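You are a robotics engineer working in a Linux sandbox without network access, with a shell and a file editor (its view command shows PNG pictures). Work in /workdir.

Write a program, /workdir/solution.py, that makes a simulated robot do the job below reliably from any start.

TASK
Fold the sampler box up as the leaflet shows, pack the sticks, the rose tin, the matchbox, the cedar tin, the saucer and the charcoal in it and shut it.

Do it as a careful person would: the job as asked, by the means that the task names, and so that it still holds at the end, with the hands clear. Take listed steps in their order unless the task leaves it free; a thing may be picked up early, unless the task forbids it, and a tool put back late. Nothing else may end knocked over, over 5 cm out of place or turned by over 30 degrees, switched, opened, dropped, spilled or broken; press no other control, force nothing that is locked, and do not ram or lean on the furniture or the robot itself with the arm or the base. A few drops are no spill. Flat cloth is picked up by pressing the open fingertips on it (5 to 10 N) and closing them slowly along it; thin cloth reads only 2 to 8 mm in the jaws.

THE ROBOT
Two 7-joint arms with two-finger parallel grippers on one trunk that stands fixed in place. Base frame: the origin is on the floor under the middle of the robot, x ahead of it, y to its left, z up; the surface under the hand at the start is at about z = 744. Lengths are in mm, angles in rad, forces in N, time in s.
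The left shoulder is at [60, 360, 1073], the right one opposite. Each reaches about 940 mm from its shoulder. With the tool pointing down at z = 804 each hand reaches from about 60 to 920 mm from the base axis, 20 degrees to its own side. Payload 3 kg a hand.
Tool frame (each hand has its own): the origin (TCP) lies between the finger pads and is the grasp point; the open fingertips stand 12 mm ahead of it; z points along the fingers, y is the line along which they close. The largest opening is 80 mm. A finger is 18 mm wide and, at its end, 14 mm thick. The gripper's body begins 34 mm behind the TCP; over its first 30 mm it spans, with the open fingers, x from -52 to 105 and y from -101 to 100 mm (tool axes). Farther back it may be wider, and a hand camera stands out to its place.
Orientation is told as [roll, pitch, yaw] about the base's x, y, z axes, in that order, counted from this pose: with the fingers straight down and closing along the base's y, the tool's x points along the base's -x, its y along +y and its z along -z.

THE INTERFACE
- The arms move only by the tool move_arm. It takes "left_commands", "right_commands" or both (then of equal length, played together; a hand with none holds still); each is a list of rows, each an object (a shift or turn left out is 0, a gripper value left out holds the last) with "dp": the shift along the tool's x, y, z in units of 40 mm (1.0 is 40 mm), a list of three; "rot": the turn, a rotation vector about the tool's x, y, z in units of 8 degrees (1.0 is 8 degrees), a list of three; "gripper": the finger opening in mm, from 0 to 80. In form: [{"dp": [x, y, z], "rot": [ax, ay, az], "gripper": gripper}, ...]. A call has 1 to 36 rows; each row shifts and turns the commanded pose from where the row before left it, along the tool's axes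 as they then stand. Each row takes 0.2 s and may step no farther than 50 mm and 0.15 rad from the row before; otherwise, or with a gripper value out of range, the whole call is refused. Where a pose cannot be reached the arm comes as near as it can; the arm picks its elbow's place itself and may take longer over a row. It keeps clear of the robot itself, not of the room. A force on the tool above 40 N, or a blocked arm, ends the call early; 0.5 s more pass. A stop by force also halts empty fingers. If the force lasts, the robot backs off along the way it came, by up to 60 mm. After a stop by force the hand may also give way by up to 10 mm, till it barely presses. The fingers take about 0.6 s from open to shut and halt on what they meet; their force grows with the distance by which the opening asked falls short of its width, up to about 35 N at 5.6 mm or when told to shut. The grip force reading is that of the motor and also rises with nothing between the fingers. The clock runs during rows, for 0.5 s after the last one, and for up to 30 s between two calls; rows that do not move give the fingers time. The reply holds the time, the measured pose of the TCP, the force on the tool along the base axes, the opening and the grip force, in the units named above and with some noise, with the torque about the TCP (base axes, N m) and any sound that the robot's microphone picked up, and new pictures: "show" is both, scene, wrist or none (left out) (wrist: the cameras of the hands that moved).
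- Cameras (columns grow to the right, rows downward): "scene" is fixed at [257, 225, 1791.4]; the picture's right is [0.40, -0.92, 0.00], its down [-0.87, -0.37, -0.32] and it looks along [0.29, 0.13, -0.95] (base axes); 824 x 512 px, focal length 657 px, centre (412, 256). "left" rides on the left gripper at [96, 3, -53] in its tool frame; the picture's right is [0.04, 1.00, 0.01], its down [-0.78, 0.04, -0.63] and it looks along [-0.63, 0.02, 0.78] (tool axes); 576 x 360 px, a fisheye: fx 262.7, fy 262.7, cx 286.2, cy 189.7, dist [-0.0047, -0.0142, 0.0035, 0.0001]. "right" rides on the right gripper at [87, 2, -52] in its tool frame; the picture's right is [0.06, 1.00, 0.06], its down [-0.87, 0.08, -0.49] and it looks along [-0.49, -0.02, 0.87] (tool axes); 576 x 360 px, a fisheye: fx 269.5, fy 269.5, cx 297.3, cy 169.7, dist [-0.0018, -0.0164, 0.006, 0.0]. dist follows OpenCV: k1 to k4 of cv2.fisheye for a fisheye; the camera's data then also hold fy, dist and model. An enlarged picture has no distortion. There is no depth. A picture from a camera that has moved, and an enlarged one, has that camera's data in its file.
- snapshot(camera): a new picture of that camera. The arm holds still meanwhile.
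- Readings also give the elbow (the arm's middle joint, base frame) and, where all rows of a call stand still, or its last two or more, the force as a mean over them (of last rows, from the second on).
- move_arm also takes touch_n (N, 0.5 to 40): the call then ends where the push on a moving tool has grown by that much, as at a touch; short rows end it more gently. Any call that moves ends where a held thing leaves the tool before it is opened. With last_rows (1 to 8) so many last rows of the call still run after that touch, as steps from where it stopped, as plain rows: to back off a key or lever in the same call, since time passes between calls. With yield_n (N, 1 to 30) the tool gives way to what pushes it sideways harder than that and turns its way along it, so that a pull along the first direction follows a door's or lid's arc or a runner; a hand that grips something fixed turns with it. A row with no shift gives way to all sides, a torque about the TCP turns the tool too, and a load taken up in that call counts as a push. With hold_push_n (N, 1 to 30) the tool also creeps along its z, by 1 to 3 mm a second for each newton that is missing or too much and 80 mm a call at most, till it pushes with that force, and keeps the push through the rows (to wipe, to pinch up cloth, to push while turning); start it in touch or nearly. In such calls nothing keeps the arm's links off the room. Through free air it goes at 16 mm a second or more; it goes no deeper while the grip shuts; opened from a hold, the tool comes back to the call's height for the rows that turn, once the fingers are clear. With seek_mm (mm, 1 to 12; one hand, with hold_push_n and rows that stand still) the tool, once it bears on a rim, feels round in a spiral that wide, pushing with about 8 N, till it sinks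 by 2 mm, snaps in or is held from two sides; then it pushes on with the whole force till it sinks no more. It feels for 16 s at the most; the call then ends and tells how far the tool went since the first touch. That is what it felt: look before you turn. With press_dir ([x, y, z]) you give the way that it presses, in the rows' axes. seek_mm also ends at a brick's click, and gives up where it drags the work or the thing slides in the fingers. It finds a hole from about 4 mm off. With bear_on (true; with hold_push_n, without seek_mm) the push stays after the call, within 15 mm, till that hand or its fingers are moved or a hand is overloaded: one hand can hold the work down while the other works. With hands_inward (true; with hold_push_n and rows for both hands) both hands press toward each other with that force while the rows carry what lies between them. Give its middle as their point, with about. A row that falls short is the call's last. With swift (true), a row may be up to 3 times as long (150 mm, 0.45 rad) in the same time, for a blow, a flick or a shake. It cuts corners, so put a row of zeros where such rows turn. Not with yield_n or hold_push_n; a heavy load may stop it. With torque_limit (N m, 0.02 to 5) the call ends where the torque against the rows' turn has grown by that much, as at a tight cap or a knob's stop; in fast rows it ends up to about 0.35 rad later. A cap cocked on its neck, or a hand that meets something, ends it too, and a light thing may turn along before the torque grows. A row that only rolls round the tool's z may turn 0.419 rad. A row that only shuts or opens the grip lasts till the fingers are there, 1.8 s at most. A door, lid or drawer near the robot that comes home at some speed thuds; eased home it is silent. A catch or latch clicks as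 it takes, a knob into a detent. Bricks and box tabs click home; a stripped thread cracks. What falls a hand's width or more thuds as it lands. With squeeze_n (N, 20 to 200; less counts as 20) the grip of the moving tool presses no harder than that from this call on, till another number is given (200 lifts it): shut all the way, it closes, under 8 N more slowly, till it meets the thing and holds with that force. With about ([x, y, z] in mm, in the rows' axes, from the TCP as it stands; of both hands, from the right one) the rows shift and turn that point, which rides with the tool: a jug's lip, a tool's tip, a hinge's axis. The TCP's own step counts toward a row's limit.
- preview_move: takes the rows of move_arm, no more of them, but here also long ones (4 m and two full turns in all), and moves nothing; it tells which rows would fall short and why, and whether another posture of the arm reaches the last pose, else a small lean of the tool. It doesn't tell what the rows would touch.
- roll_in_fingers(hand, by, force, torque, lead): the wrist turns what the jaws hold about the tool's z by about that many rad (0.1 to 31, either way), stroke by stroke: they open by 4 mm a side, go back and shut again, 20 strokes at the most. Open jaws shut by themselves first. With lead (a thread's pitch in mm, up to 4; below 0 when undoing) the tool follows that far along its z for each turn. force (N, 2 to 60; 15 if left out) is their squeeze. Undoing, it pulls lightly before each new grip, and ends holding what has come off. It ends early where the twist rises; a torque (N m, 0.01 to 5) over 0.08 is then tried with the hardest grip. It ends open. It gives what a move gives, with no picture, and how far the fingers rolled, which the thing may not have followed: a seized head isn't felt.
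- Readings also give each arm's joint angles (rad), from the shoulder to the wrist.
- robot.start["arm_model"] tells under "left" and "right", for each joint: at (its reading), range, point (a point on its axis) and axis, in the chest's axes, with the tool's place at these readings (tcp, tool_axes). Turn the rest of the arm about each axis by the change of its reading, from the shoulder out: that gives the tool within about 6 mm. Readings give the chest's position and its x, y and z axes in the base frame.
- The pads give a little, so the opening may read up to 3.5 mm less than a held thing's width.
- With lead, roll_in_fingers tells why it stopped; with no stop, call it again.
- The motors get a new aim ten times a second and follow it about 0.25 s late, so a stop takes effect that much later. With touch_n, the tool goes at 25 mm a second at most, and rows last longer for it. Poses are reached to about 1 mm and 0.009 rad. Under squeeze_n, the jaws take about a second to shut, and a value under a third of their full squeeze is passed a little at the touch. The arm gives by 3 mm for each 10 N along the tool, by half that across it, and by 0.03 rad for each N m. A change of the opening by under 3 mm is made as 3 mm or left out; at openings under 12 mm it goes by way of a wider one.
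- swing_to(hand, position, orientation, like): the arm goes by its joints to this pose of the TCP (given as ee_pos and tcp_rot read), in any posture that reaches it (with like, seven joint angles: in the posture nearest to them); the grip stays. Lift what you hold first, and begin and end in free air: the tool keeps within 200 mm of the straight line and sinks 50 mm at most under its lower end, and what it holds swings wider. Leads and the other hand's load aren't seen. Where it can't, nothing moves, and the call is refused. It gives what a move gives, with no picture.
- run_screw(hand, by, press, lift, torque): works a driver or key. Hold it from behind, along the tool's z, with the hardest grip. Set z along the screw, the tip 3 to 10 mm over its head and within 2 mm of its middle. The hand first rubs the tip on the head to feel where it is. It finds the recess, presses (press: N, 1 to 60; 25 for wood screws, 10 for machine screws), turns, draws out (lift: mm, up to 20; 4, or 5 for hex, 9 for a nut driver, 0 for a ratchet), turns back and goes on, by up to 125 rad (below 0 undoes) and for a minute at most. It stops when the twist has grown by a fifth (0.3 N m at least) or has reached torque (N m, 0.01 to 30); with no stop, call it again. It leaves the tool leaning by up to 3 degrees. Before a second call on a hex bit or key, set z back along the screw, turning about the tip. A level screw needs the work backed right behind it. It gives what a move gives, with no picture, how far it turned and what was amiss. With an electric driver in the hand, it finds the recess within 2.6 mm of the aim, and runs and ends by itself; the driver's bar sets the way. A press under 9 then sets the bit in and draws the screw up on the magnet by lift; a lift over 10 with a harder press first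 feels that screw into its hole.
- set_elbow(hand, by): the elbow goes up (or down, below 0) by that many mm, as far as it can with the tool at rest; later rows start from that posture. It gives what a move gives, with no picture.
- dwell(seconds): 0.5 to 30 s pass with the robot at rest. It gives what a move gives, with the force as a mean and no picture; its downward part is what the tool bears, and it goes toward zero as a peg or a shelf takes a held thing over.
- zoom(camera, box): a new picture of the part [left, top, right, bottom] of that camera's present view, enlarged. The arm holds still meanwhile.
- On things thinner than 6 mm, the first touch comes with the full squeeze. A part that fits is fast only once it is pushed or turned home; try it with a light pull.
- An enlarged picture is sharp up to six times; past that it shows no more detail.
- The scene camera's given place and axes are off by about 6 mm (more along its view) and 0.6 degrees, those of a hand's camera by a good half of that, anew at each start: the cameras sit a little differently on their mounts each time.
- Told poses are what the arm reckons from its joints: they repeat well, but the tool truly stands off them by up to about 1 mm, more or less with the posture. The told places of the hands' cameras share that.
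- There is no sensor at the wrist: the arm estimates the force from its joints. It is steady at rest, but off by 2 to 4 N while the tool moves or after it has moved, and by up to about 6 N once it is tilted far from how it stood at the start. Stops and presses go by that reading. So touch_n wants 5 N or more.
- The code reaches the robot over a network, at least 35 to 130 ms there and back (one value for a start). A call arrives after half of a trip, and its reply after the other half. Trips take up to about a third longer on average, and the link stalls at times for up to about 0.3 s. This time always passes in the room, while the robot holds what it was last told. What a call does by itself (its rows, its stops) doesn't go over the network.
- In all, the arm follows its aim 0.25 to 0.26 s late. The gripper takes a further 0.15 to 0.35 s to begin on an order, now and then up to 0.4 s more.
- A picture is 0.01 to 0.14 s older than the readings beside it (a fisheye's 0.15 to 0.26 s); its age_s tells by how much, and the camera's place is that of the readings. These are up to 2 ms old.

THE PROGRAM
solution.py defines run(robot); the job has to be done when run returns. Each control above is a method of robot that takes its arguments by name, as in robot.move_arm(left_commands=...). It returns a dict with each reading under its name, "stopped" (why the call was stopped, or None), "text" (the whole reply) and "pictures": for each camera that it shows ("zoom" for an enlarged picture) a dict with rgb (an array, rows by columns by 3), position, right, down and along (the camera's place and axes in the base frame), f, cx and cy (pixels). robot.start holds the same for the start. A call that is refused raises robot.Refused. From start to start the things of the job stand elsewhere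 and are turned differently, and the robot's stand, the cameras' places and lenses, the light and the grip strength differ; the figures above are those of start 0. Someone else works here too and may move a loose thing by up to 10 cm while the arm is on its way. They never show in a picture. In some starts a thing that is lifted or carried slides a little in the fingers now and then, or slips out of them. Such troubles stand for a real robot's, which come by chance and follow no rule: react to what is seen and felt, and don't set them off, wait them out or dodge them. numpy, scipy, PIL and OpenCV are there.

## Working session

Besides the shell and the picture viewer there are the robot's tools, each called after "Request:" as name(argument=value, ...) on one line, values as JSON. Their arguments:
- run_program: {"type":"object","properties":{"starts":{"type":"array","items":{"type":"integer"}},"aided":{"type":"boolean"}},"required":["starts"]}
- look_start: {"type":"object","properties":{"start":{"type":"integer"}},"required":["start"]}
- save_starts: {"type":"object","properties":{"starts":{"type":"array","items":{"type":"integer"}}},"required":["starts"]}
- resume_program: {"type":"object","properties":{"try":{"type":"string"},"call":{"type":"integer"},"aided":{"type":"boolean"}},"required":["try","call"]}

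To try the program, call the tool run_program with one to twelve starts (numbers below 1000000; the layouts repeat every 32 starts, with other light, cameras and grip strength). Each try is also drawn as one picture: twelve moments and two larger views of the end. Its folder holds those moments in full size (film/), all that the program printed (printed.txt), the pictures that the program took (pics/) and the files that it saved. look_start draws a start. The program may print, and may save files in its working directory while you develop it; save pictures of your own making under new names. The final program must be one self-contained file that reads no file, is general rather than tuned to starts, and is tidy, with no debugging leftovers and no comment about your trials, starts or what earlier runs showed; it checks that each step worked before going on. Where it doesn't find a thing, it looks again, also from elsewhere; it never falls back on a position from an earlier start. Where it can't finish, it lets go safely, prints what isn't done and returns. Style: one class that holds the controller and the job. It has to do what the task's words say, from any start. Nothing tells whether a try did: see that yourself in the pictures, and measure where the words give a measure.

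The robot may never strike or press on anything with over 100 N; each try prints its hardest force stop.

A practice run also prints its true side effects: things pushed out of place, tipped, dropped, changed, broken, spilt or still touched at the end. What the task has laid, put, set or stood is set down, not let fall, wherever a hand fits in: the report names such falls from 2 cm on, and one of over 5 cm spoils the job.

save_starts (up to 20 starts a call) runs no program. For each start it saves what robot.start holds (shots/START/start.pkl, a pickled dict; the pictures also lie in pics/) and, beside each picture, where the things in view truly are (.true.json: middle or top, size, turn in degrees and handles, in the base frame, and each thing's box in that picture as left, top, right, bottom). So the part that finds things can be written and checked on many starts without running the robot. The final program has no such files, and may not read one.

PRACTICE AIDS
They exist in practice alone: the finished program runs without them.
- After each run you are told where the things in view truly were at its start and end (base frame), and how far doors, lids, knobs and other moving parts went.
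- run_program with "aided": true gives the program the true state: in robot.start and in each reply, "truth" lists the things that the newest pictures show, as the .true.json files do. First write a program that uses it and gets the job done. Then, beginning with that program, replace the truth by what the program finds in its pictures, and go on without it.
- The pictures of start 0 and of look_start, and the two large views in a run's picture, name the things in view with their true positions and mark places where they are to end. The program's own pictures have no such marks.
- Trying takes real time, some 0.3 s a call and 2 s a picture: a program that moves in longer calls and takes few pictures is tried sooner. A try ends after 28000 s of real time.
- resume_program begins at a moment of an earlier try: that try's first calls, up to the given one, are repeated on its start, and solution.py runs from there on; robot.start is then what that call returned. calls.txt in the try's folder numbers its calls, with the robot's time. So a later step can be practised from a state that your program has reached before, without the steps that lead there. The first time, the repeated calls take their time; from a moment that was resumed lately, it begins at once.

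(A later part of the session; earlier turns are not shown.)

View /workdir/runs/123_start493/film.png

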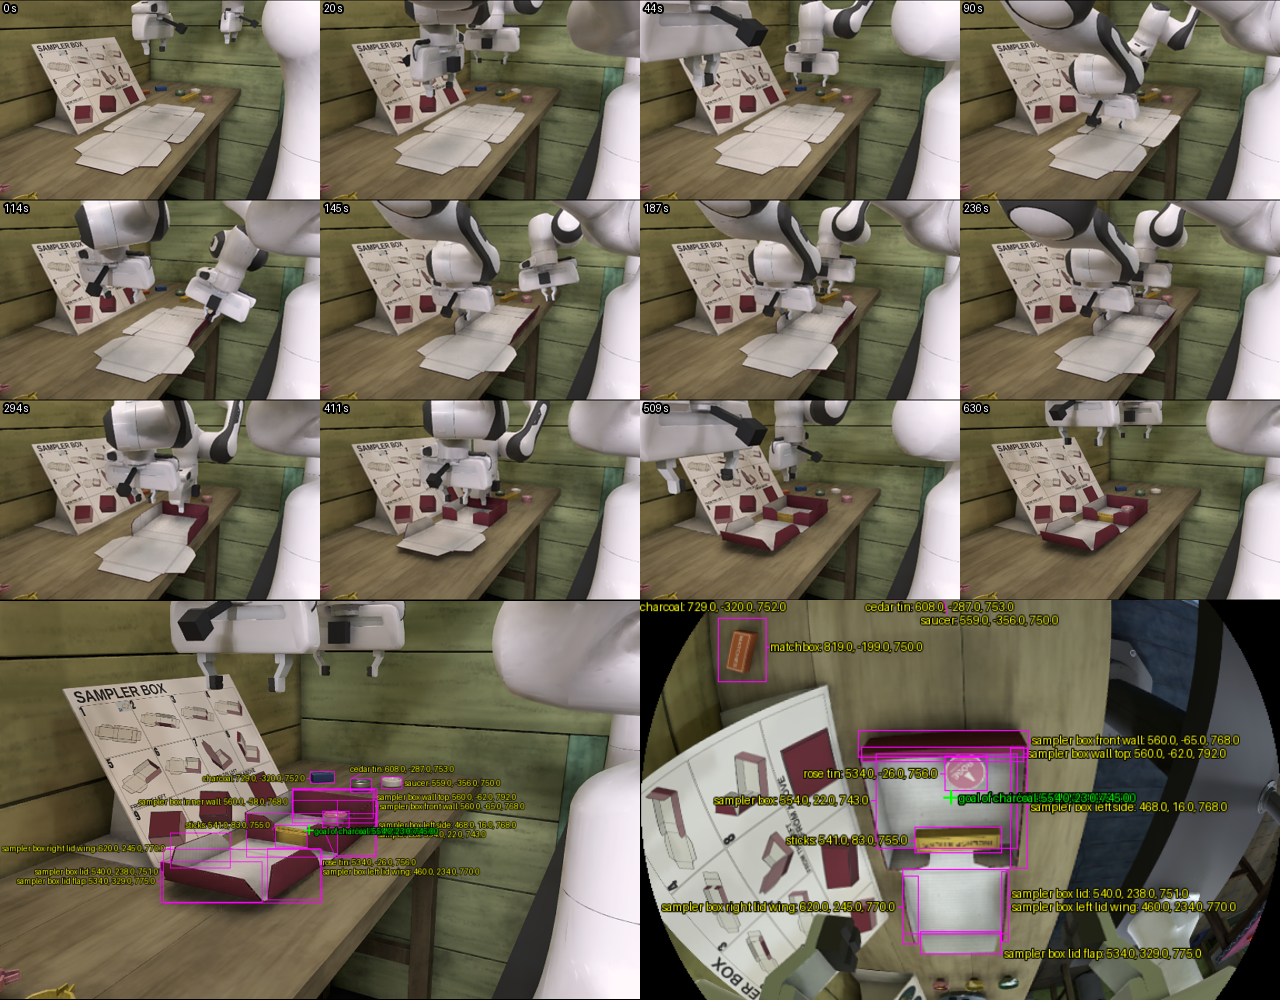

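```bash
cd /workdir; cat src/g_pack.py | sed -n 1,330p
```

```text
    # ----- Finding the things -----------------------------------------------------------------

    def others(self, name):
        return [thing for thing in (*self.things.values(), *self.contents()) if thing['name'] != name]

    def may_stand(self, name, points):
        depth, along, _ = np.moveaxis(self.on_table(points), -1, 0)
        return np.all([depth > -15, depth < TABLE_DEPTH - 10, along > self.leaflet - TABLE_END, along < self.station + 350,
                       (depth < LEAFLET_FOOT - 10) | (along < self.leaflet - 10),
                       *[gap_to(other, points) > 5 for other in self.others(name)]], 0)

    def thing_camera(self, hand):
        camera, = self.cameras([self.view(hand)])
        return colour_maps(camera, self.box['z'], self.hands_now() + box_solids(self.box) + self.walls())

    def look_down(self, point, yaw):
        self.travel('right', self.within_reach('right', self.in_open((point, rz(self.edge[1] + yaw) @ DOWN))))
        self.grip('right', 80, hold=1)
        return self.thing_camera('right')

    def spot_things(self, names):
        """Looks over the table, from one place after another, till it is sure of these things."""
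        middle = (self.leaflet - TABLE_END + self.station - 150) / 2
        scores = dict.fromkeys(names, LIKELY)
        self.park('left')
        for depth, along, yaw in ((260, 0, 0), (130, 30, 90), (300, 0, 150), (130, 200, 90)):
            camera = self.look_down(self.table_point(depth, middle + along, 290), yaw)
            for name in [name for name in names if scores[name] < SURE]:
                score, thing = find_thing(camera, name, self.table_point(260, middle + 100), 400, partial(self.may_stand, name))
                if score > scores[name]:
                    scores[name], self.things[name] = score, thing
            if min(scores.values()) >= SURE:
                break
        if min(scores.values()) <= LIKELY:
            raise Setback('not seen: ' + ', '.join(name for name in names if name not in self.things))

    def find_astray(self, name):
        """Looks from three sides at where a thing left the hand; it may lie in the box, on others or aslant."""
        dropped = self.astray[name]
        self.park('left')
        cameras = [self.look_down(dropped['foot'] + vec(0, 0, 170), yaw) for yaw in (0, 80, 160)]
        del self.astray[name]
        for packed in self.contents():
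            score, thing = refit_thing(cameras, packed)
            if score > SURE and gap_to(packed, dropped['foot']) < 70:
                self.check_place(packed, thing)
        guesses = [find_thing(camera, name, dropped['foot'], 130, partial(self.may_stand, name))[1] for camera in cameras]
        flat = best_of(*[fit_thing(cameras, guess, shift=(9, 9, 2)) for guess in (*guesses, dropped) if guess])
        loose = best_of(*[fit_thing(cameras, guess, (20, 20, 10), (35, 35, 40), 1000) for guess in (flat[1], dropped)])
        score, thing = best_of(flat, (loose[0] - 0.02, loose[1]))
        if score > LIKELY:
            thing['foot'][2] = max(thing['foot'][2], self.box['z'] + CARD * self.is_in_box(thing))
            self.things[name] = thing

    def is_in_box(self, thing):
        return abs(self.to_box(thing['foot'])[:2]).max() < 85

    def check_place(self, place, thing):
        """Counts the thing as packed if it lies flat in its place, clear of where the wings and the flap come down."""
        x, y, _ = np.transpose([self.to_box(point) for point in thing['foot'] + rim_of(thing)])
        self.packed.pop(thing['name'], None)
        self.things[thing['name']] = thing
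        if math.dist(thing['foot'], place['foot']) < 7 and abs(x).max() < 76 and y.min() > -73 and not thing.get('aslant'):
            self.count_as_packed(thing['name'])

    def count_as_packed(self, name):
        thing = self.things.pop(name)
        self.packed[name] = dict(thing, foot=self.to_box(thing['foot']), yaw=thing['yaw'] - self.box['yaw'])

    def locate_things(self):
        for name in list(self.astray):
            self.find_astray(name)
        missing = [name for name in THINGS if name not in self.things and name not in self.packed]
        if missing:
            self.spot_things(missing)

    def look_at(self, hand, seen):
        """Measures a thing anew, from the hand above it."""
        name, camera = seen['name'], self.thing_camera(hand)
        score, thing = best_of(refit_thing([camera], seen), find_thing(camera, name, seen['foot'], 130, partial(self.may_stand, name)))
        if score < LIKELY:
            self.lose(name, seen['foot'])
            raise Setback(f'the {name} is gone from its place')
        thing['yaw'] = seen['yaw'] + (0 if is_round(thing) else wrap(thing['yaw'] - seen['yaw'], 180))
        self.things[name] = thing
        return thing

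    def lose(self, name, point):
        self.things.pop(name, None)
        self.astray[name] = dict(name=name, size=THINGS[name][0], foot=vec(*point[:2], self.box['z']), yaw=self.box['yaw'])

    # ----- Packing ----------------------------------------------------------------------------

    def obstacles(self, name):
        return self.walls(3) + box_solids(self.box) + [thing_solid(thing) for thing in self.others(name)]

    def grasp(self, thing, twist, lean):
        """The pose that holds the thing; `twist` is the hand's yaw against the thing's."""
        height = max(4.5 + TIP * cos(lean) + 7 * abs(sin(lean)), thing['size'][2] / 2 + 3)
        return thing['foot'] + vec(0, 0, height), rz(thing['yaw'] + twist) @ ry(lean) @ DOWN, None

    def room_for(self, pose, opening, obstacles):
        """The hand's least gap to anything, where a gap at its body counts for half."""
        body = pose[0] + BODY_POINTS @ pose[1].T
        return min(least_gap(finger_points(pose, opening), obstacles), least_gap(body, obstacles) / 2,
                   (body[:, 2].min() - self.box['z']) / 2 - 2)

    def grasps(self, thing, upright):
        """Ways to take the thing, the best first: hand, twist, lean and opening.

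        Unless the hand is to be upright and square to the thing, it may lean or take it askew.
        """
        obstacles, found = self.obstacles(thing['name']), []
        square = 'tilt' in thing or upright and not is_round(thing)
        for hand in HANDS:
            natural = bearing(thing['foot'] - self.arms[hand]['point'][0]) - 70 * self.arms[hand]['side']
            for twist in range(0, 360, 180 if square else 10):
                along, across, _ = rim_of(dict(thing, yaw=-twist)).T
                width = 2 * across[abs(along) < 10].max()
                merit = ((thing['size'][1] - width) / 2 - 12 * (twist % 90 > 0 and not is_round(thing))
                         - abs(wrap(thing['yaw'] + twist - natural)) / 40 - 14 * (hand == 'left')
                         - 10 * sum(math.dist(foot, thing['foot']) < 15 and abs(wrap(thing['yaw'] + twist - yaw)) < 25
                                    for foot, yaw in self.tried))
                leans = [0] if upright else sorted(range(-48, 49, 2), key=abs) * int(width < 72)
                leans = [lean for lean in leans if 8 < spare_reach(self.arms[hand], self.grasp(thing, twist, lean)) < 460]
                for lean in leans[:3] + leans[3:9:2] + leans[10::7]:
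                    pose = self.grasp(thing, twist, lean)
                    strain = abs(lean) / 2 + max(20 - spare_reach(self.arms[hand], pose), 0) / 2
                    for opening in (min(width + 24, 80), width + 8):
                        room = self.room_for(pose, opening, obstacles)
                        if room > 0.5:
                            found.append((merit + 2 * min(room, 6) + (opening - width) / 4 - strain, hand, twist, lean, opening))
        return [way[1:] for way in sorted(found, reverse=True)]

    def free_places(self, thing, limit):
        """Places on the table for the thing, clear of the others and to the right of `limit`, the best first."""
        points = lattice(range(50, 290, 15), np.arange(limit - 15, self.leaflet - TABLE_END + 60, -15), (0,))
        feet = self.edge[0] + points @ rz(self.edge[1]).T
        found = []
        for yaw in (thing['yaw'], thing['yaw'] + wrap(self.edge[1] - thing['yaw'], 180)):
            rim = feet[:, None] + rim_of(dict(thing, yaw=yaw))
            depth, along, _ = np.moveaxis(self.on_table(rim), -1, 0)
            gap = np.min([np.full(len(feet), 40)] + [gap_to(other, rim).min(1) for other in self.others(thing['name'])], 0)
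            score = 8 * gap - np.linalg.norm(feet - thing['foot'], axis=1) / 2 + points[:, 1] - abs(points[:, 0] - 150)
            found += [(score[k], dict(thing, foot=feet[k], yaw=yaw))
                      for k in np.flatnonzero((along.max(1) < limit) & (depth.min(1) > 25) & (gap > 12))]
        return [place for _, place in sorted(found, key=lambda entry: -entry[0])]

    def places_in_box(self, thing):
        point, yaw, aside = PLACES[thing['name']]
        return [dict(thing, foot=self.to_base((*point, CARD)), yaw=self.box['yaw'] + yaw + half,
                     aside=rz(self.box['yaw'])[:, :2] @ aside) for half in (0, 180)]

    def places_on_the_way(self, thing):
        """Places before the box from which one hand, upright, reaches the thing's place in the box."""
        def reaches(arm, place, spare):
            return spare_reach(arm, self.grasp(place, 0, 0)) > spare

        arms = [arm for arm in self.arms.values() if reaches(arm, self.places_in_box(thing)[0], 10)]
        return [place for place in self.free_places(thing, self.on_table(self.to_base((0, -170, 0)))[1])
                if math.dist(place['foot'], thing['foot']) > 25 and any(reaches(arm, place, 25) for arm in arms)]

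    def carry_path(self, start, goal, thing, place):
        """Low over the other things, and higher only where a wall of the box is to be crossed."""
        ends = [raised(pose, self.box['z'] + 34 - where['foot'][2]) for pose, where in ((start, thing), (goal, place))]
        corners = [ends[0], *map(self.in_open, ends), ends[1]]
        path = [ends[0]]
        for a, b in zip(corners, corners[1:]):
            count = steps_between(a, b, 24, 7.5) * (not np.allclose(a[0], b[0]) or not np.allclose(a[1], b[1]))
            path += [between(a, b, (k + 1) / count) for k in range(count)]
        return [raised(pose, 30 * self.is_by_wall(pose, thing)) for pose in path]

    def is_by_wall(self, pose, thing):
        x, y, _ = self.to_box(pose[0])
        return self.box['near side'] > 20 and max(abs(x), -y) < 135 + thing['size'][0] / 2

    def reach_for(self, thing, places, upright):
        """Brings a hand above the thing, such that it can take it to one of the places."""
        def suits(place, hand, goal):
            """Whether the hand gets there and, on the table, can later take the thing up again upright."""
            arm, again = self.arms[hand], [self.grasp(place, twist, 0) for twist in (0, 180)]
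            if np.linalg.norm((backed(goal, WRIST_BACK)[0] - arm['point'][0])[:2]) < 300 or spare_reach(arm, goal) < 10:
                return False
            if upright:
                return self.wall_gap([goal]) > 3
            return (max(spare_reach(arm, again[0]) for arm in self.arms.values()) > 25 and self.room_for(goal, opening, obstacles) > 2
                    and any(self.room_for(pose, thing['size'][1] + 8, obstacles) > 4 for pose in again))

        obstacles, tries = self.obstacles(thing['name']), dict.fromkeys(HANDS, 60)
        for hand, twist, lean, opening in self.grasps(thing, upright):
            start, held = self.grasp(thing, twist, lean), squared(thing, twist)
            turned = [dict(place, yaw=place['yaw'] - twist * (upright and is_round(thing))) for place in places if tries[hand] > 0]
            options = islice((place for place in turned if suits(place, hand, self.grasp(place, held, lean))), 2)
            for place in sorted(options, key=lambda place: abs(wrap(place['yaw'] + held - thing['yaw'] - twist))):
                goal = self.grasp(place, held, lean)
                path = [backed(start, 90), start, *self.carry_path(start, goal, thing, place), goal, raised(goal, 140)]
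                tries[hand] -= 1
                if min(self.room_for(pose, opening, obstacles) for pose in path[:-2]) > 0.5 and self.reach_ease(hand, path) > 0.15:
                    self.park(OTHER[hand])
                    if self.postures(hand, self.route(path)):
                        self.travel(hand, *path)
                        self.go(hand, backed(start, 90, opening), hold=1)
                        return hand, twist, lean, place
                    tries[hand] -= 10
        return None

    def carry(self, name, places_for, upright):
        """Takes a thing to the best of places_for(thing) and sets it down. Returns the hand, or None if neither can."""
        for _ in range(4):
            seen = self.things[name]
            plan = self.reach_for(seen, places_for(seen), upright)
            if not plan:
                return None
            hand, twist, lean, place = plan
            thing = self.look_at(hand, seen)
            if max(math.dist(thing['foot'], seen['foot']), math.dist(thing['size'], seen['size']), abs(thing['yaw'] - seen['yaw'])) < 8:
                break
        else:
            raise Setback(f'the {name} is not where it was seen')
        start = self.grasp(thing, twist, lean)
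        self.tried.append((thing['foot'], thing['yaw'] + twist))
        taken = self.take(hand, thing, start), thing, start[1][:, 1]
        aside = place.pop('aside', 0)
        position, axes, _ = self.grasp(place, squared(thing, twist), lean)
        path = self.carry_path(start, (position + aside, axes), thing, place)
        self.go(hand, path[0], stride=15, hold=1)
        sag = -self.slide_in_hand(hand, taken)[2]
        self.go(hand, *[raised(pose, max(sag, 0)) for pose in path], stride=26, hold=1)
        self.set_down(hand, (position - self.slide_in_hand(hand, taken), axes, None), aside)
        self.tried.clear()
        if not place.get('aslant'):
            del self.astray[name]
            self.things[name] = place
        return hand

    def take(self, hand, thing, pose):
        """Lowers the hand onto a thing and grips it. Returns its camera's picture of that."""
        name = thing['name']
        self.lose(name, thing['foot'])
        self.go(hand, raised(pose, 55 if self.is_by_wall(pose, thing) else thing['size'][2] / 2 + 14), stride=25)
        if self.touch(hand, pose) and self.measured(hand)[0][2] > pose[0][2] + 4:
            raise Setback(f'a finger met something beside the {name}')
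        self.close_on(hand, name, thing['size'][1], self.jaws[hand] - 2, squeeze=20)
        camera = self.thing_camera(hand)
        if pose[1][2, 2] < -cos(10) and math.dist(fit_thing([camera], thing)[1]['foot'], thing['foot']) > 8:
            raise Setback(f'the {name} is not held by its middle')
        return camera

    def set_down(self, hand, goal, aside):
        """Lowers what the hand holds beside its place, brings it over just clear of the ground and lets it down."""
        beside = goal[0] + aside, goal[1]
        self.go(hand, raised(beside, 28), stride=15)
        if self.touch(hand, raised(beside, 3), 7) and self.measured(hand)[0][2] > goal[0][2] + 8:
            raise Setback(f'the {self.holds[hand][0]} does not come down in its place')
        self.go(hand, raised(beside, 3), raised(goal, 3), stride=3)
        self.touch(hand, raised(goal, -8), 6, 1.2)
        self.release(hand, 4)
        self.go(hand, raised(self.aim[hand], 25), stride=10)
        self.go(hand, raised(self.aim[hand], 70), hold=1)

    def slide_in_hand(self, hand, taken):
        """How far the held thing has slid since it was taken."""
        camera, thing, jaw_axis = taken
        if self.opening(hand) < thing['size'][1] - 8:
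            raise Setback(f'the {thing["name"]} slipped out of the fingers')
        (along, up, _), _ = slide_of(camera, thing, jaw_axis, self.view(hand)['rgb'])
        return along * np.cross(self.aim[hand][1][:, 1], (0, 0, 1)) + vec(0, 0, up)

    def clear_space(self):
        """Sets aside the things that lie where the blank or a finger has to go."""
        limit = min(self.station - 228, *[self.on_table(self.to_base(corner))[1] - 15
                                          for x, y in ((82, -193), (135, -140)) for corner in ((x, y, 0), (-x, y, 0))])
        for name in THINGS:
            self.locate_things()
            depth, along, _ = self.on_table(self.things[name]['foot'] + rim_of(self.things[name])).T
            if (along > limit)[depth < 270].any() and not self.carry(name, partial(self.free_places, limit=limit - 8), False):
                raise Setback(f'the {name} is in the way and no hand can move it')
        self.review()

    def pack(self, last):
        """Packs the things up to this one. What can't be taken upright is first set down before the box."""
        names = list(THINGS)[:list(THINGS).index(last) + 1]
        for _ in range(6):
            self.locate_things()
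            name = next((name for name in names if name not in self.packed), None)
            if name is None:
                return
            hand = not self.things[name].get('aslant') and self.carry(name, self.places_in_box, True)
            thing = self.things[name]
            if hand:
                self.look(hand)
                score, found = refit_thing([self.thing_camera(hand)], thing)
                if score > LIKELY:
                    self.check_place(self.places_in_box(thing)[0], found)
                else:
                    self.lose(name, thing['foot'])
            elif not self.carry(name, self.places_on_the_way, False):
                if not self.is_in_box(thing):
                    raise Setback(f'no hand can bring the {name} into the box')
                self.count_as_packed(name)
        raise Setback(f'the {name} does not come to lie in its place')

    # ----- Shutting ---------------------------------------------------------------------------

    def under_flap(self, wall, lid, lean, opening, along=176, thick=14):
        """The left hand with its front finger behind the flap."""
        return self.pose(on_lid(wall, lid, along, -15), rx(-lean), (0, -opening / 2 - thick, TIP), opening)

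    def behind_lid(self, wall, lid, along, lean, opening=80):
        """The left hand with its rear finger on the lid's outside."""
        return self.pose(on_lid(wall, lid, along, 1.5), rx(-lean), (0, opening / 2, TIP), opening)

    def astride_lid(self, lid, back, along=70):
        """The left hand with one finger on the lid and the other behind the back wall, at Y = back."""
        point = on_lid(90, lid, along, 0)
        return self.pose(point, rx(-math.degrees(math.acos((back - point[1]) / 80))), (0, -40, TIP))

    def on_front_wall(self, z, y=-84):
        """The right hand over the front wall, leaning away from the left one."""
        return self.pose((-25, y, z), rx(49) @ rz(90), (9, 0, TIP), 60)

    def before_flap(self, y, z):
        return self.pose((0, y, z), rx(49) @ rz(90), (-9, 0, TIP), 60)

    def on_flap(self, flap, out, lid=161):
        """The right hand on the flap, so far from its hinge that it folds and doesn't drag the lid down."""
        _, y, z = on_lid(90, lid, 163.8, 0)
        return self.before_flap(y + 27 * cos(lid + flap) + out * sin(lid + flap), z + 27 * sin(lid + flap) - out * cos(lid + flap))
```

```bash
cd /workdir; cat dev/t_far.py; cat dev/load.py; grep -n -A22 "def walls" src/e_job.py; grep -n -E "TABLE_DEPTH|LEAFLET_|TABLE_END" src/*.py | head -20; grep -n -A14 "def in_open" src/e_job.py
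```

```text
# far things with perturbed wall estimates: t_far.py START 'name' 
from t_dry import *
def one(a):
    n,name,dd,dl=a; st,T=shot(n); f=Fake(st); j=Dry(f); A,B=pickle.load(open('/tmp/dry/%d pack the %s'%(n,name),'rb')); j.__dict__.update(A); f.__dict__.update(B); j.notes=[]; f.worst={}
    j.edge=(j.edge[0]+dd*rz(j.edge[1])[:,0],j.edge[1]); j.leaflet+=dl; j.arms['right']['wall'],=j.walls()[1]; j.locate_things(); t=j.things[name]; t0=time.time()
    r=j.reach_for(t,j.free_places(t,j.on_table(j.to_base((0,-170,0)))[1]),False)
    return '%d %s %d %d %s: %s %.0fs'%(n,name[:3],dd,dl,(j.on_table(t['foot'])-(0,j.leaflet,0)).round()[:2],r and r[:3],time.time()-t0)
if __name__=='__main__':
    from multiprocessing import Pool
    for l in Pool(2).imap(one,[(int(a.split(':')[0]),a.split(':')[1],dd,dl) for a in sys.argv[1:] for dd,dl in ((0,0),(-7,0),(-7,-6),(-12,-10),(-12,8))]): print(l)
import glob, pickle, json, time, sys, os
_s=''.join(open(_f).read() for _f in sorted(glob.glob('/workdir/src/*.py'))); open('/tmp/all.py','w').write(_s); exec(compile(_s,'/tmp/all.py','exec'))
np.set_printoptions(suppress=True, precision=1, linewidth=200)
def shot(n):
    st=pickle.load(open(f'/workdir/shots/{n}/start.pkl','rb')); T={}
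    for c in ('scene','left','right'):
        for t in json.load(open(f'/workdir/shots/{n}/pics/000_{c}.true.json'))['things']: T[t['name']]=t
    return st,T
def loadpic(f):
    c=json.load(open(f[:-4]+'.json')); c={k:(np.array(v) if isinstance(v,list) else v) for k,v in c.items()}; c['rgb']=cv2.imread(f)[:,:,::-1].copy(); return c
def truebox(T):
    b=T['sampler box']; return flat_box(b['centre'][0],b['centre'][1],(b['centre'][2]-1.5+b['foot_top_z'][0]+b['foot_top_z'][1]-3)/3,b['yaw'])
def tile(ims,cols,out='/workdir/out/a.png',W=None):
    if W: ims=[cv2.resize(i,(W,int(i.shape[0]*W/i.shape[1])),interpolation=cv2.INTER_AREA) for i in ims]
    H=max(i.shape[0] for i in ims); Wd=max(i.shape[1] for i in ims); o=[]
    for i in ims:
        c=np.zeros((H,Wd,3),np.uint8); c[:i.shape[0],:i.shape[1]]=i; o.append(c)
    while len(o)%cols: o.append(o[0]*0)
    cv2.imwrite(out,np.vstack([np.hstack(o[i:i+cols]) for i in range(0,len(o),cols)])[:,:,::-1])
def mkview(c,name,box,blockers=()):
    white=palette_of(c,box,list(blockers),[vec(0,.03),vec(.12,.28)])
    return dict(c,name=name,materials=materials(c['rgb'],white),brightness=c['rgb'][...,1:].astype(np.float32).mean(2),blockers=list(blockers))
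def draw(view,box,err,k=2):
    cam=corrected(view,err); im=cv2.resize(view['rgb'],None,fx=k,fy=k,interpolation=cv2.INTER_CUBIC)
    ids,px,nr,kind=expected_edges(cam,box,view['blockers']); off=seek_edges(view,px,nr,kind,np.full(len(px),3.))
    for p,o,q in zip(px,off,kind): cv2.circle(im,tuple(np.int32(((p+.5)*k-.5)*16).tolist()),24,((0,255,0) if not q else (0,255,255)) if abs(o)<2 else (0,0,255),-1,shift=4)
    return im
238:    def walls(self, margin=6):
239-        """The wall behind the table, the wall at its right end, and the leaflet."""
240-        walls = [[(-1, 0, 0, -TABLE_DEPTH)], [(0, 1, 0, self.leaflet - TABLE_END)],
241-                 [(-0.84, 0, 0.84 * LEAFLET_SLOPE, -0.84 * LEAFLET_FOOT), (0, -1, 0, -self.leaflet), (0, 0, 1, 270)]]
242-        return [placed(wall + vec(0, 0, 0, margin), self.edge[0], rz(self.edge[1])) for wall in walls]
243-
244-    def wall_gap(self, poses):
245-        return least_gap(np.vstack([pose[0] + BODY_POINTS @ pose[1].T for pose in poses]), self.walls())
246-
247-    def ease(self, hand, poses):
248-        """How comfortably the arm can follow the poses, clear of the walls: 1 is ample, 0 is not at all."""
249-        room = self.wall_gap(poses)
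250-        return min(self.reach_ease(hand, poses), room / 15) if room > 0 else 0
251-
252-    def reach_ease(self, hand, poses):
253-        if min(spare_reach(self.arms[hand], pose) for pose in poses) < 5:
254-            return 0
255-        postures = good_postures(self.arms[hand], self.joints(hand), self.route(poses))
256-        return max((worst for _, worst in postures[:3]), default=0)
257-
258-    def park(self, hand):
259-        place = vec(380, 540 if hand == 'left' else -300, self.box['z'] + 250)
260-        wall = self.arms[hand]['wall']
src/a_model.py:22:TABLE_DEPTH = 520.0                     # from the table's edge to the wall behind it
src/a_model.py:23:TABLE_END = 410.0                       # from the leaflet's right end to the wall on the right
src/a_model.py:24:LEAFLET_FOOT = 316.0                    # from the table's edge to the leaflet, which leans back
src/a_model.py:25:LEAFLET_SLOPE = 0.65
src/d_things.py:222:    points = edge[0] + np.stack([LEAFLET_FOOT + LEAFLET_SLOPE * height, along, height], -1) @ rz(edge[1]).T
src/e_job.py:235:        depth = min(depth, LEAFLET_FOOT - 115 + LEAFLET_SLOPE * height, TABLE_DEPTH - 140)
src/e_job.py:236:        return self.table_point(depth, max(along, self.leaflet - TABLE_END + 140), height), pose[1], None
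src/e_job.py:240:        walls = [[(-1, 0, 0, -TABLE_DEPTH)], [(0, 1, 0, self.leaflet - TABLE_END)],
src/e_job.py:241:                 [(-0.84, 0, 0.84 * LEAFLET_SLOPE, -0.84 * LEAFLET_FOOT), (0, -1, 0, -self.leaflet), (0, 0, 1, 270)]]
src/f_fold.py:41:            if best[0] < enough and self.on_table(edges_at(box)[0])[:, 0].max() < LEAFLET_FOOT - 15:
src/g_pack.py:10:        return np.all([depth > -15, depth < TABLE_DEPTH - 10, along > self.leaflet - TABLE_END, along < self.station + 350,
src/g_pack.py:11:                       (depth < LEAFLET_FOOT - 10) | (along < self.leaflet - 10),
src/g_pack.py:25:        middle = (self.leaflet - TABLE_END + self.station - 150) / 2
src/g_pack.py:139:        points = lattice(range(50, 290, 15), np.arange(limit - 15, self.leaflet - TABLE_END + 60, -15), (0,))
230:    def in_open(self, pose):
231-        """The nearest pose at that height where the hand may turn without meeting the leaflet or a wall."""
232-        if self.leaflet is None:
233-            return raised(pose, 0)
234-        depth, along, height = self.on_table(pose[0])
235-        depth = min(depth, LEAFLET_FOOT - 115 + LEAFLET_SLOPE * height, TABLE_DEPTH - 140)
236-        return self.table_point(depth, max(along, self.leaflet - TABLE_END + 140), height), pose[1], None
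237-
238-    def walls(self, margin=6):
239-        """The wall behind the table, the wall at its right end, and the leaflet."""
240-        walls = [[(-1, 0, 0, -TABLE_DEPTH)], [(0, 1, 0, self.leaflet - TABLE_END)],
241-                 [(-0.84, 0, 0.84 * LEAFLET_SLOPE, -0.84 * LEAFLET_FOOT), (0, -1, 0, -self.leaflet), (0, 0, 1, 270)]]
242-        return [placed(wall + vec(0, 0, 0, margin), self.edge[0], rz(self.edge[1])) for wall in walls]
243-
244-    def wall_gap(self, poses):
```

```bash
cd /workdir; tail -22 runs/123_start493/calls.txt | cut -c1-200; ls runs/123_start493/pics | tail -12; sed -n 1,175p src/c_arm.py
```

```text
385 591.5 s dwell
386 593.3 s move_arm
387 594.3 s move_arm
388 596.7 s swing_to
389 597.9 s move_arm
390 601.0 s swing_to
391 602.0 s move_arm
392 602.1 s snapshot
393 602.2 s snapshot
394 609.4 s dwell
395 610.2 s swing_to
396 611.0 s swing_to
397 612.0 s move_arm
398 612.1 s snapshot
399 612.2 s snapshot
400 619.6 s dwell
401 620.4 s swing_to
402 621.2 s swing_to
403 622.1 s move_arm
404 622.2 s snapshot
405 622.3 s snapshot
406 629.8 s dwell
438_left.json
438_left.png
439_right.json
439_right.png
444_left.json
444_left.png
445_right.json
445_right.png
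450_left.json
450_left.png
451_right.json
451_right.png
# ---------------------------------------------------------------------------------------------
# Arms
# ---------------------------------------------------------------------------------------------

ARM_LENGTH = 719.0                      # shoulder to wrist, stretched
WRIST_BACK, WRIST_ASIDE = 207.0, 88.0   # the wrist's place behind and beside the TCP


def arm_of(start, hand):
    """The arm's model in the base frame, with a cautious guess of where the wall on the right is."""
    model = start['arm_model'][hand]
    chest, axes = vec(*start['chest position']), np.array(start['chest axes'])
    axis = np.array(model['axis']) @ axes
    return dict(at=vec(*model['at']), range=np.array(model['range']), point=np.array(model['point']) @ axes + chest,
                axis=axis / np.linalg.norm(axis, axis=1, keepdims=True), tcp=vec(*model['tcp']) @ axes + chest,
                tool=(np.array(model['tool_axes']) @ axes).T, side=1 if hand == 'left' else -1, wall=vec(0, 1, 0, -590))


def forward(arm, joints):
    """For many postures at once: TCP, tool axes, a point on each joint, and the Jacobian."""
    axes, shift = np.tile(np.eye(3), (len(joints), 1, 1)), np.zeros((len(joints), 3))
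    points, spins = [], []
    for point, axis, angle in zip(arm['point'], arm['axis'], (joints - arm['at']).T):
        points.append(axes @ point + shift)
        spins.append(axes @ axis)
        axes = axes @ rotation(np.outer(angle, axis))
        shift = points[-1] - axes @ point
    tcp, points, spins = axes @ arm['tcp'] + shift, np.stack(points, 1), np.stack(spins, 1)
    jacobian = np.concatenate([np.cross(spins, tcp[:, None] - points) / 1000, spins], 2).transpose(0, 2, 1)
    return tcp, axes @ arm['tool'], points, jacobian


def solve(arm, joints, pose, rounds):
    """The postures nearest to the given ones that reach the pose, and by how much each misses it."""
    for _ in range(rounds):
        tcp, axes, _, jacobian = forward(arm, joints)
        miss = np.concatenate([(pose[0] - tcp) / 1000, rotvec(pose[1] @ axes.transpose(0, 2, 1))], 1)
        back = jacobian.transpose(0, 2, 1)
        step = (back @ np.linalg.solve(jacobian @ back + 1e-5 * np.eye(6), miss[..., None]))[..., 0]
        joints = np.clip(joints + step / np.maximum(abs(step).max(1, keepdims=True) / 0.3, 1), *arm['range'].T)
    return joints, abs(miss).max(1)


def between(a, b, share):
    return a[0] + (b[0] - a[0]) * share, a[1] @ rotation(rotvec(a[1].T @ b[1]) * share)


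def backed(pose, distance, grip=None):
    """The pose drawn back along the fingers."""
    return pose[0] - distance * pose[1][:, 2], pose[1], grip


def raised(pose, height, grip=None):
    return pose[0] + vec(0, 0, height), pose[1], grip


def steps_between(a, b, stride, twist):
    angle = math.degrees(np.linalg.norm(rotvec(a[1].T @ b[1])))
    return max(1, math.ceil(np.linalg.norm(b[0] - a[0]) / stride), math.ceil(angle / twist))


def balls(arm, joints, also=None):
    """Middles and radii of balls that stand for the forearm, the wrist and the hand, the last `also` at another pose."""
    tcp, axes, points, jacobian = forward(arm, joints)
    elbow, wrist = points[:, 3], points[:, 4]
    forearm, motor = arm['side'] * jacobian[:, 3:, 4], -arm['side'] * jacobian[:, 3:, 5]
    parts = [(elbow + 60 * jacobian[:, 3:, 3], 66), (elbow - 60 * jacobian[:, 3:, 3], 66), (wrist + 280 * forearm, 62),
             (wrist + 190 * forearm + 30 * motor, 55), (wrist + 90 * forearm + 85 * motor, 38), (wrist + 80 * motor, 55), (wrist, 55)]
    hands = [(tcp, axes)] + ([(also[0][None], also[1][None])] if also else [])
    parts += [(tcp + axes @ vec(*at), radius) for tcp, axes in hands for at, radius in (
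        ((0, 0, -250), 50), ((0, 0, -200), 46), ((0, 0, -150), 46), ((0, 72, -65), 34), ((0, -72, -65), 34),
        ((-10, 0, -75), 44), ((92, 0, -65), 28), ((0, 0, -10), 25))]
    return np.stack([middle for middle, _ in parts], 1), vec(*[radius for _, radius in parts])


def clearance(ours, theirs):
    """The least gap between either forearm and the other arm with its hand."""
    gaps = np.linalg.norm(ours[0][:, :, None] - theirs[0][:, None], axis=-1) - ours[1][:, None] - theirs[1]
    return np.minimum(gaps[:, :7].min((1, 2)), gaps[:, :, :7].min((1, 2)))


def off_wall(arm, parts, count=None):
    """How well each posture keeps its first `count` balls off the wall on the right; 1 is ample."""
    return ((parts[0] @ arm['wall'][:3] - arm['wall'][3] - parts[1])[:, :count].min(1) - 20) / 30


def wound(arm, joints):
    """How far the right shoulder is turned into the range where the robot may swivel the elbow out to the wall."""
    return np.maximum(abs(joints[:, 0]) - 2, 0) * (arm['side'] < 0)


def comfort(arm, joints, other):
    """How far each posture is from limits, singular poses, collisions and an awkward elbow; 1 is ample."""
    _, _, points, jacobian = forward(arm, joints)
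    parts, elbow = balls(arm, joints), points[:, 3] - arm['point'][0]
    shoulder = points[:, 1:2] + vec(60, -60)[:, None] * jacobian[:, None, 3:, 1], vec(66, 66)
    return np.min([np.minimum(joints - arm['range'][:, 0], arm['range'][:, 1] - joints).min(1) / 0.35,
                   np.linalg.svd(jacobian, compute_uv=False)[:, -1] / 0.07,
                   (clearance(parts, other) - 25) / 50 if other else np.ones(len(joints)),
                   (clearance(parts, shoulder) - 20) / 40, off_wall(arm, parts, 10) - 3 * wound(arm, joints),
                   (elbow[:, 2] + 130) / 120, (elbow[:, 0] + 260) / 60], 0)


def good_postures(arm, now, poses, other=None):
    """Postures at the first pose from which the arm can follow all the poses, with their comfort, the best first."""
    toward = -arm['side'] * math.radians(bearing(poses[0][0] - arm['point'][0]))
    seeds = [now] + [(toward + swivel, lean, -swivel, 2.0, 0.5 * swivel * lean, 1.0, roll)
                     for swivel in np.arange(-1.8, 1.9, 0.3) for lean in (-0.4, 0.3, 0.8) for roll in (-2.4, 0.8)]
    first, miss = solve(arm, np.array(seeds), poses[0], 30)
    first = first[miss < 1e-3]
    if not len(first):
        return []
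    joints, worst, wrist_bends = first, comfort(arm, first, other), [first[:, 5]]
    for share in (0.3, 0.5, 0.7):
        worst = np.minimum(worst, off_wall(arm, balls(arm, now + share * (first - now))) + 0.3)
    for a, b in zip(poses, poses[1:]):
        count = steps_between(a, b, 30, 8)
        for k in range(count):
            joints, miss = solve(arm, joints, between(a, b, (k + 1) / count), 3)
            worst = np.minimum(worst, comfort(arm, joints, other) - 100 * miss)
        wrist_bends.append(joints[:, 5])
    start = forward(arm, now[None])[0]
    bulge = np.linalg.norm(forward(arm, (first + now) / 2)[0] - (start + poses[0][0]) / 2, axis=1)
    outward = balls(arm, joints)[0][:, 1:6, 1].mean(1) * arm['side']
    steady = np.minimum(np.abs(wrist_bends), 0.25).mean(0)      # near no bend at all, the wrist may flip over
    score = (np.minimum(worst, 1) + 2 * steady + outward / 400 - wound(arm, first) - wound(arm, joints)
             - np.maximum(bulge - 50, 0) / 60 - 0.03 * abs(first - now).max(1))
    return [(first[k], worst[k]) for k in np.argsort(-score) if worst[k] > 0.05]


def spare_reach(arm, pose):
    offset = pose[0] - WRIST_BACK * pose[1][:, 2] - arm['point'][0]
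    along = offset @ pose[1][:, 2]
    return ARM_LENGTH - math.hypot(math.sqrt(offset @ offset - along ** 2) - WRIST_ASIDE, along)


def lattice(xs, ys, zs):
    return np.stack(np.meshgrid(xs, ys, zs), -1).reshape(-1, 3).astype(float)


def finger_points(pose, opening):
    across = opening / 2 + np.linspace(0, 14, 5)
    half = np.vstack([lattice(np.linspace(-9, 9, 6), across, (TIP,)), lattice((-10, 10), across + 12, (-20, -32))])
    return pose[0] + np.vstack([half, half * (1, -1, 1)]) @ pose[1].T


BODY_POINTS = np.vstack([lattice((-30, 0, 30), range(-100, 101, 10), (-34, -65, -100)),
                         lattice((-52,), (-40, 0, 40), (-35, -100)),
                         lattice((60, 85, 110), (-35, 0, 35), (-45, -100)),
                         lattice((-70, 0, 70), (-70, 0, 70), (-170, -260))])


def hand_solids(pose, opening):
    """Blocks that enclose a hand and its wrist."""
    gap = opening / 2
    return [placed(solid, *pose) for solid in (
        block(-12, 12, gap - 2, gap + 30, -36, 15), block(-12, 12, -gap - 30, 2 - gap, -36, 15),
        block(-56, 36, -105, 105, -130, -31), block(30, 125, -40, 40, -110, -35), block(-75, 75, -75, 75, -330, -100))]
```

```bash
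cd /workdir; sed -n 1,228p src/e_job.py
```

```text
# ---------------------------------------------------------------------------------------------
# The job
# ---------------------------------------------------------------------------------------------

# Ways of the fingers round an ear. The longer a crease is held, the less it springs back.
BACK_EAR_WAY = [(121, 123), (70, 119), (52, 105), (45, 82), (52, 68), *[(62, 59)] * 8, (45, 82), (45, 120)]
FRONT_EAR_WAY = [(121, 123), (70, 119), (52, 105), (45, 82), (52, 68), *[(60, 59)] * 3, (45, 82), (45, 120)]
LEANING_EAR_WAY = [(136, 122), (86, 118), (61, 100), (59, 78), (61, 100), (76, 135)]
WORK_SPACE = 160                        # from the leaflet's right end; any farther left, the left hand gets among other things
FREED = 90                              # the room that is gained on the table as the front wall is rolled up
SWING_HEIGHT = 160                      # a swinging hand may sink by 50 mm and must still clear the box


class Setback(Exception):
    """A move or a step did not go as it should."""


class Shortfall(Setback):
    """An arm came as near to a pose as it could, without reaching it."""


class BoxJob:
    """Moves the two arms, keeps track of the box and the things, and does the job."""

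    def __init__(self, robot):
        self.robot = robot
        self.reading = robot.start
        self.arms = {hand: arm_of(robot.start, hand) for hand in HANDS}
        self.aim = {hand: self.measured(hand) for hand in HANDS}
        self.jaws = {hand: 80.0 for hand in HANDS}
        self.errors = {name: np.zeros(6) for name in (*HANDS, 'scene')}
        self.palettes = {name: [vec(0, 0.03), vec(0.12, 0.28)] for name in self.errors}
        self.holds = dict.fromkeys(HANDS)       # per hand: what it holds, and the TCP's height and the opening as it took it
        self.box = None
        self.loose = [name for name in HINGES if name != 'wall top']        # the hinges that are measured
        self.edge = None                        # a point on the table's edge, and the yaw across the table
        self.leaflet = None                     # its right end, along that edge
        self.station = None                     # the box's place of work, along that edge
        self.leeway = 0                         # how much farther to the right there is room for it
        self.clicks = 0                         # how many tabs have been heard to go home
        self.things = {}                        # those still to be packed, where they were last seen
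        self.astray = {}                        # those to be looked for where they left the hand
        self.tried = []                         # the places and yaws of grasps that came to nothing
        self.packed = {}                        # those in their places, in the box frame

    # ----- Moving -----------------------------------------------------------------------------

    def measured(self, hand):
        axes = Rotation.from_euler('xyz', self.reading[hand + '_tcp_rot']).as_matrix() @ DOWN
        return vec(*self.reading[hand + '_ee_pos']), axes

    def joints(self, hand):
        return vec(*self.reading[hand + '_joint angles'])

    def opening(self, hand):
        return self.reading[hand + '_grip_width']

    def force(self, hand):
        return vec(*self.reading[hand + '_wrist_force'])

    def to_base(self, point):
        return vec(self.box['x'], self.box['y'], self.box['z']) + rz(self.box['yaw']) @ vec(*point)

    def to_box(self, point):
        return rz(-self.box['yaw']) @ (point - self.to_base((0, 0, 0)))

    def pose(self, point, turned, at=(0, 0, TIP), grip=None):
        """The pose that puts the tool's point `at` on a point of the box frame.

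        `turned` is the turn, in the box's axes, from fingers down and closing along Y.
        """
        axes = rz(self.box['yaw']) @ turned @ DOWN
        return self.to_base(point) - axes @ vec(*at), axes, grip

    def move(self, left=(), right=(), stride=40, twist=8, hold=0, **options):
        """Leads one hand or both through their poses, in rows of at most `stride` and `twist`."""
        ways = {hand: way for hand, way in zip(HANDS, (left, right)) if way}
        tracks = {hand: [(*self.aim[hand], self.jaws[hand])] for hand in ways}
        for goals in zip(*ways.values()):
            count = max(steps_between(tracks[hand][-1], goal, stride, twist) for hand, goal in zip(ways, goals))
            for hand, goal in zip(ways, goals):
                last = tracks[hand][-1]
                widen = 0 if goal[2] is None else goal[2] - last[2]
                tracks[hand] += [(*between(last, goal, k / count), last[2] + widen * k / count)
                                 for k in range(1, count + 1)]
        moving = [hand for hand, track in tracks.items() if any((row[0] != track[0][0]).any() for row in track)]
        if 'right' in moving:
            self.keep_off_wall(tracks['right'])
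        for track in tracks.values():
            track += track[-1:] * hold
        while len(track) > 1:
            rows = {}
            for hand, track in tracks.items():
                rows[hand + '_commands'] = [
                    dict(dp=(a[1].T @ (b[0] - a[0]) / 40).tolist(), rot=(np.degrees(rotvec(a[1].T @ b[1])) / 8).tolist(),
                         gripper=float(np.clip(b[2], 0, 80))) for a, b in zip(track, track[1:37])]
                del track[:len(rows[hand + '_commands'])]
                self.aim[hand], self.jaws[hand] = track[0][:2], track[0][2]
            self.reading = self.robot.move_arm(**rows, **options)
            self.clicks += self.reading['text'].count('click')
            stopped = self.reading['stopped']
            short = [hand for hand in moving if self.fell_short(hand)]
            for hand in HANDS if stopped else short:
                self.aim[hand] = self.measured(hand)
            if stopped and 'left the tool' in stopped:
                if any(self.holds[hand] and self.opening(hand) < 1.2 or self.carries(hand) for hand in ways):
                    raise Setback('something slipped out of the fingers')
                return self.move(**{hand: way[-1:] for hand, way in ways.items()},
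                                 stride=stride, twist=twist, hold=hold, **options)
            if stopped and 'touch_n' in options:
                break
            if stopped or short:
                raise Setback(stopped) if stopped else Shortfall(f'the {short[0]} hand fell short')
        return self.reading

    def keep_off_wall(self, poses):
        """Raises the right elbow first, where following the poses would swing it out to the wall."""
        arm = self.arms['right']
        for _ in range(4):
            postures = [self.joints('right')[None]]
            for pose in poses[2::3] + poses[-1:]:
                postures.append(solve(arm, postures[-1], pose, 3)[0])
            room = off_wall(arm, balls(arm, np.vstack(postures)), 3)
            if room.min() > min(0, room[0] - 0.05):
                return
            self.reading = self.robot.set_elbow(hand='right', by=20)
        raise Setback('the right elbow would meet the wall')

    def carries(self, hand):
        return bool(self.holds[hand]) and self.holds[hand][0] in THINGS

    def fell_short(self, hand):
        miss = np.linalg.norm(self.measured(hand)[0] - self.aim[hand][0])
        return hand + ' hand out of reach' in self.reading['text'] or miss > 4 + np.linalg.norm(self.force(hand)) / 2

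    def go(self, hand, *poses, **options):
        return self.move(**{hand: poses}, **options)

    def withdraw(self, hand, *poses, **options):
        """Leads a hand away from the work, as far as its arm's posture allows."""
        with suppress(Shortfall):
            self.go(hand, *poses, **options)

    def shifted(self, hand, shift):
        """The hand's aim, shifted along the box's axes."""
        return self.aim[hand][0] + rz(self.box['yaw']) @ vec(*shift), self.aim[hand][1], None

    def grip(self, hand, opening, hold=2, **options):
        self.jaws[hand] = opening
        self.go(hand, self.shifted(hand, (0, 0, 0)), hold=hold, **options)
        return self.opening(hand)

    def touch(self, hand, pose, force=8, stride=4):
        """Goes toward the pose, slowly; tells whether the hand met something on the way."""
        return bool(self.go(hand, pose, stride=stride, touch_n=force)['stopped'])

    def close_on(self, hand, name, width, most=None, squeeze=200):
        before = self.jaws[hand]
        found = self.grip(hand, 0, squeeze_n=squeeze)
        if not max(width - 5, width / 2) < found < (most or 1.1 * width + 2.5):
            self.release(hand, before - found)
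            raise Setback(f'the {name} is not between the fingers')
        self.holds[hand] = name, self.measured(hand)[0][2], found

    def pinch(self, hand, name, width, pose, *later):
        """Takes a wall of the box between the fingers, unless they hold it already."""
        if self.holds[hand]:
            return
        self.travel(hand, backed(pose, 45), pose, *later)
        self.go(hand, backed(pose, 35, width + 24), hold=1)
        if self.touch(hand, pose, 12, 5):
            raise Setback(f'the fingers struck the {name}')
        self.close_on(hand, name, width)

    def release(self, hand, widen=25):
        if self.carries(hand):
            self.lose(self.holds[hand][0], self.measured(hand)[0])
        self.holds[hand] = None
        self.grip(hand, min(self.opening(hand) + widen, 80), hold=1, squeeze_n=200)

    def travel(self, hand, *poses, beside=None, height=SWING_HEIGHT):
        """Brings the hand above the first pose, in a posture from which it can follow them all.

        `beside` is a pose that the other hand is to take meanwhile.
        """
        rise = max(self.box['z'] + height - self.aim[hand][0][2], 0)
        lifted = raised(self.aim[hand], rise)
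        if rise > SWING_HEIGHT:
            self.withdraw(hand, raised(self.aim[hand], rise / 2))
        if np.linalg.norm(self.in_open(lifted)[0] - self.aim[hand][0]) > 5:
            self.withdraw(hand, lifted, self.in_open(lifted))
        route = self.route(poses, height)
        position, axes = between(self.aim[hand], route[0], 0.5)
        detour = self.within_reach(hand, (vec(380, position[1], self.box['z'] + 280), axes, None))
        if not self.swing(hand, route, beside) and not (self.swing(hand, [detour]) and self.swing(hand, route, beside)):
            raise Setback(f'the {hand} arm has no posture for the next move')
        if np.linalg.norm(route[1][0] - route[0][0]) > 1:
            self.go(hand, route[1])

    def swing(self, hand, route, beside=None):
        """Swings the arm to the route's first pose; tells whether there was a way to it, clear of the walls.

        A hand that could not be lifted first must not sink on the way.
        """
        height = self.aim[hand][0][2]
        lowest = height - 10 if height < self.box['z'] + SWING_HEIGHT - 20 else 0
        for posture, _ in self.postures(hand, route, beside)[:12]:
            places, axes, _, _ = forward(self.arms[hand], np.linspace(self.joints(hand), posture, 16)[2:])
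            if self.leaflet is not None and (self.wall_gap(zip(places, axes)) < 0 or places[:, 2].min() < lowest):
                continue
            with suppress(self.robot.Refused):
                self.reading = self.robot.swing_to(
                    hand=hand, position=route[0][0].tolist(), like=posture.tolist(),
                    orientation=Rotation.from_matrix(route[0][1] @ DOWN).as_euler('xyz').tolist())
                self.aim[hand] = route[0][:2]
                if self.reading['stopped'] or self.fell_short(hand):
                    self.aim[hand] = self.measured(hand)
                    raise Setback(f'the {hand} arm was stopped on its way')
                return True
        return False

    def postures(self, hand, route, beside=None):
        other = balls(self.arms[OTHER[hand]], self.joints(OTHER[hand])[None], beside)
        return good_postures(self.arms[hand], self.joints(hand), route, other)

    def route(self, poses, height=SWING_HEIGHT):
        above = raised(poses[0], max(self.box['z'] + height - poses[0][0][2], 0))
        return [self.in_open(above), above, *poses]
```

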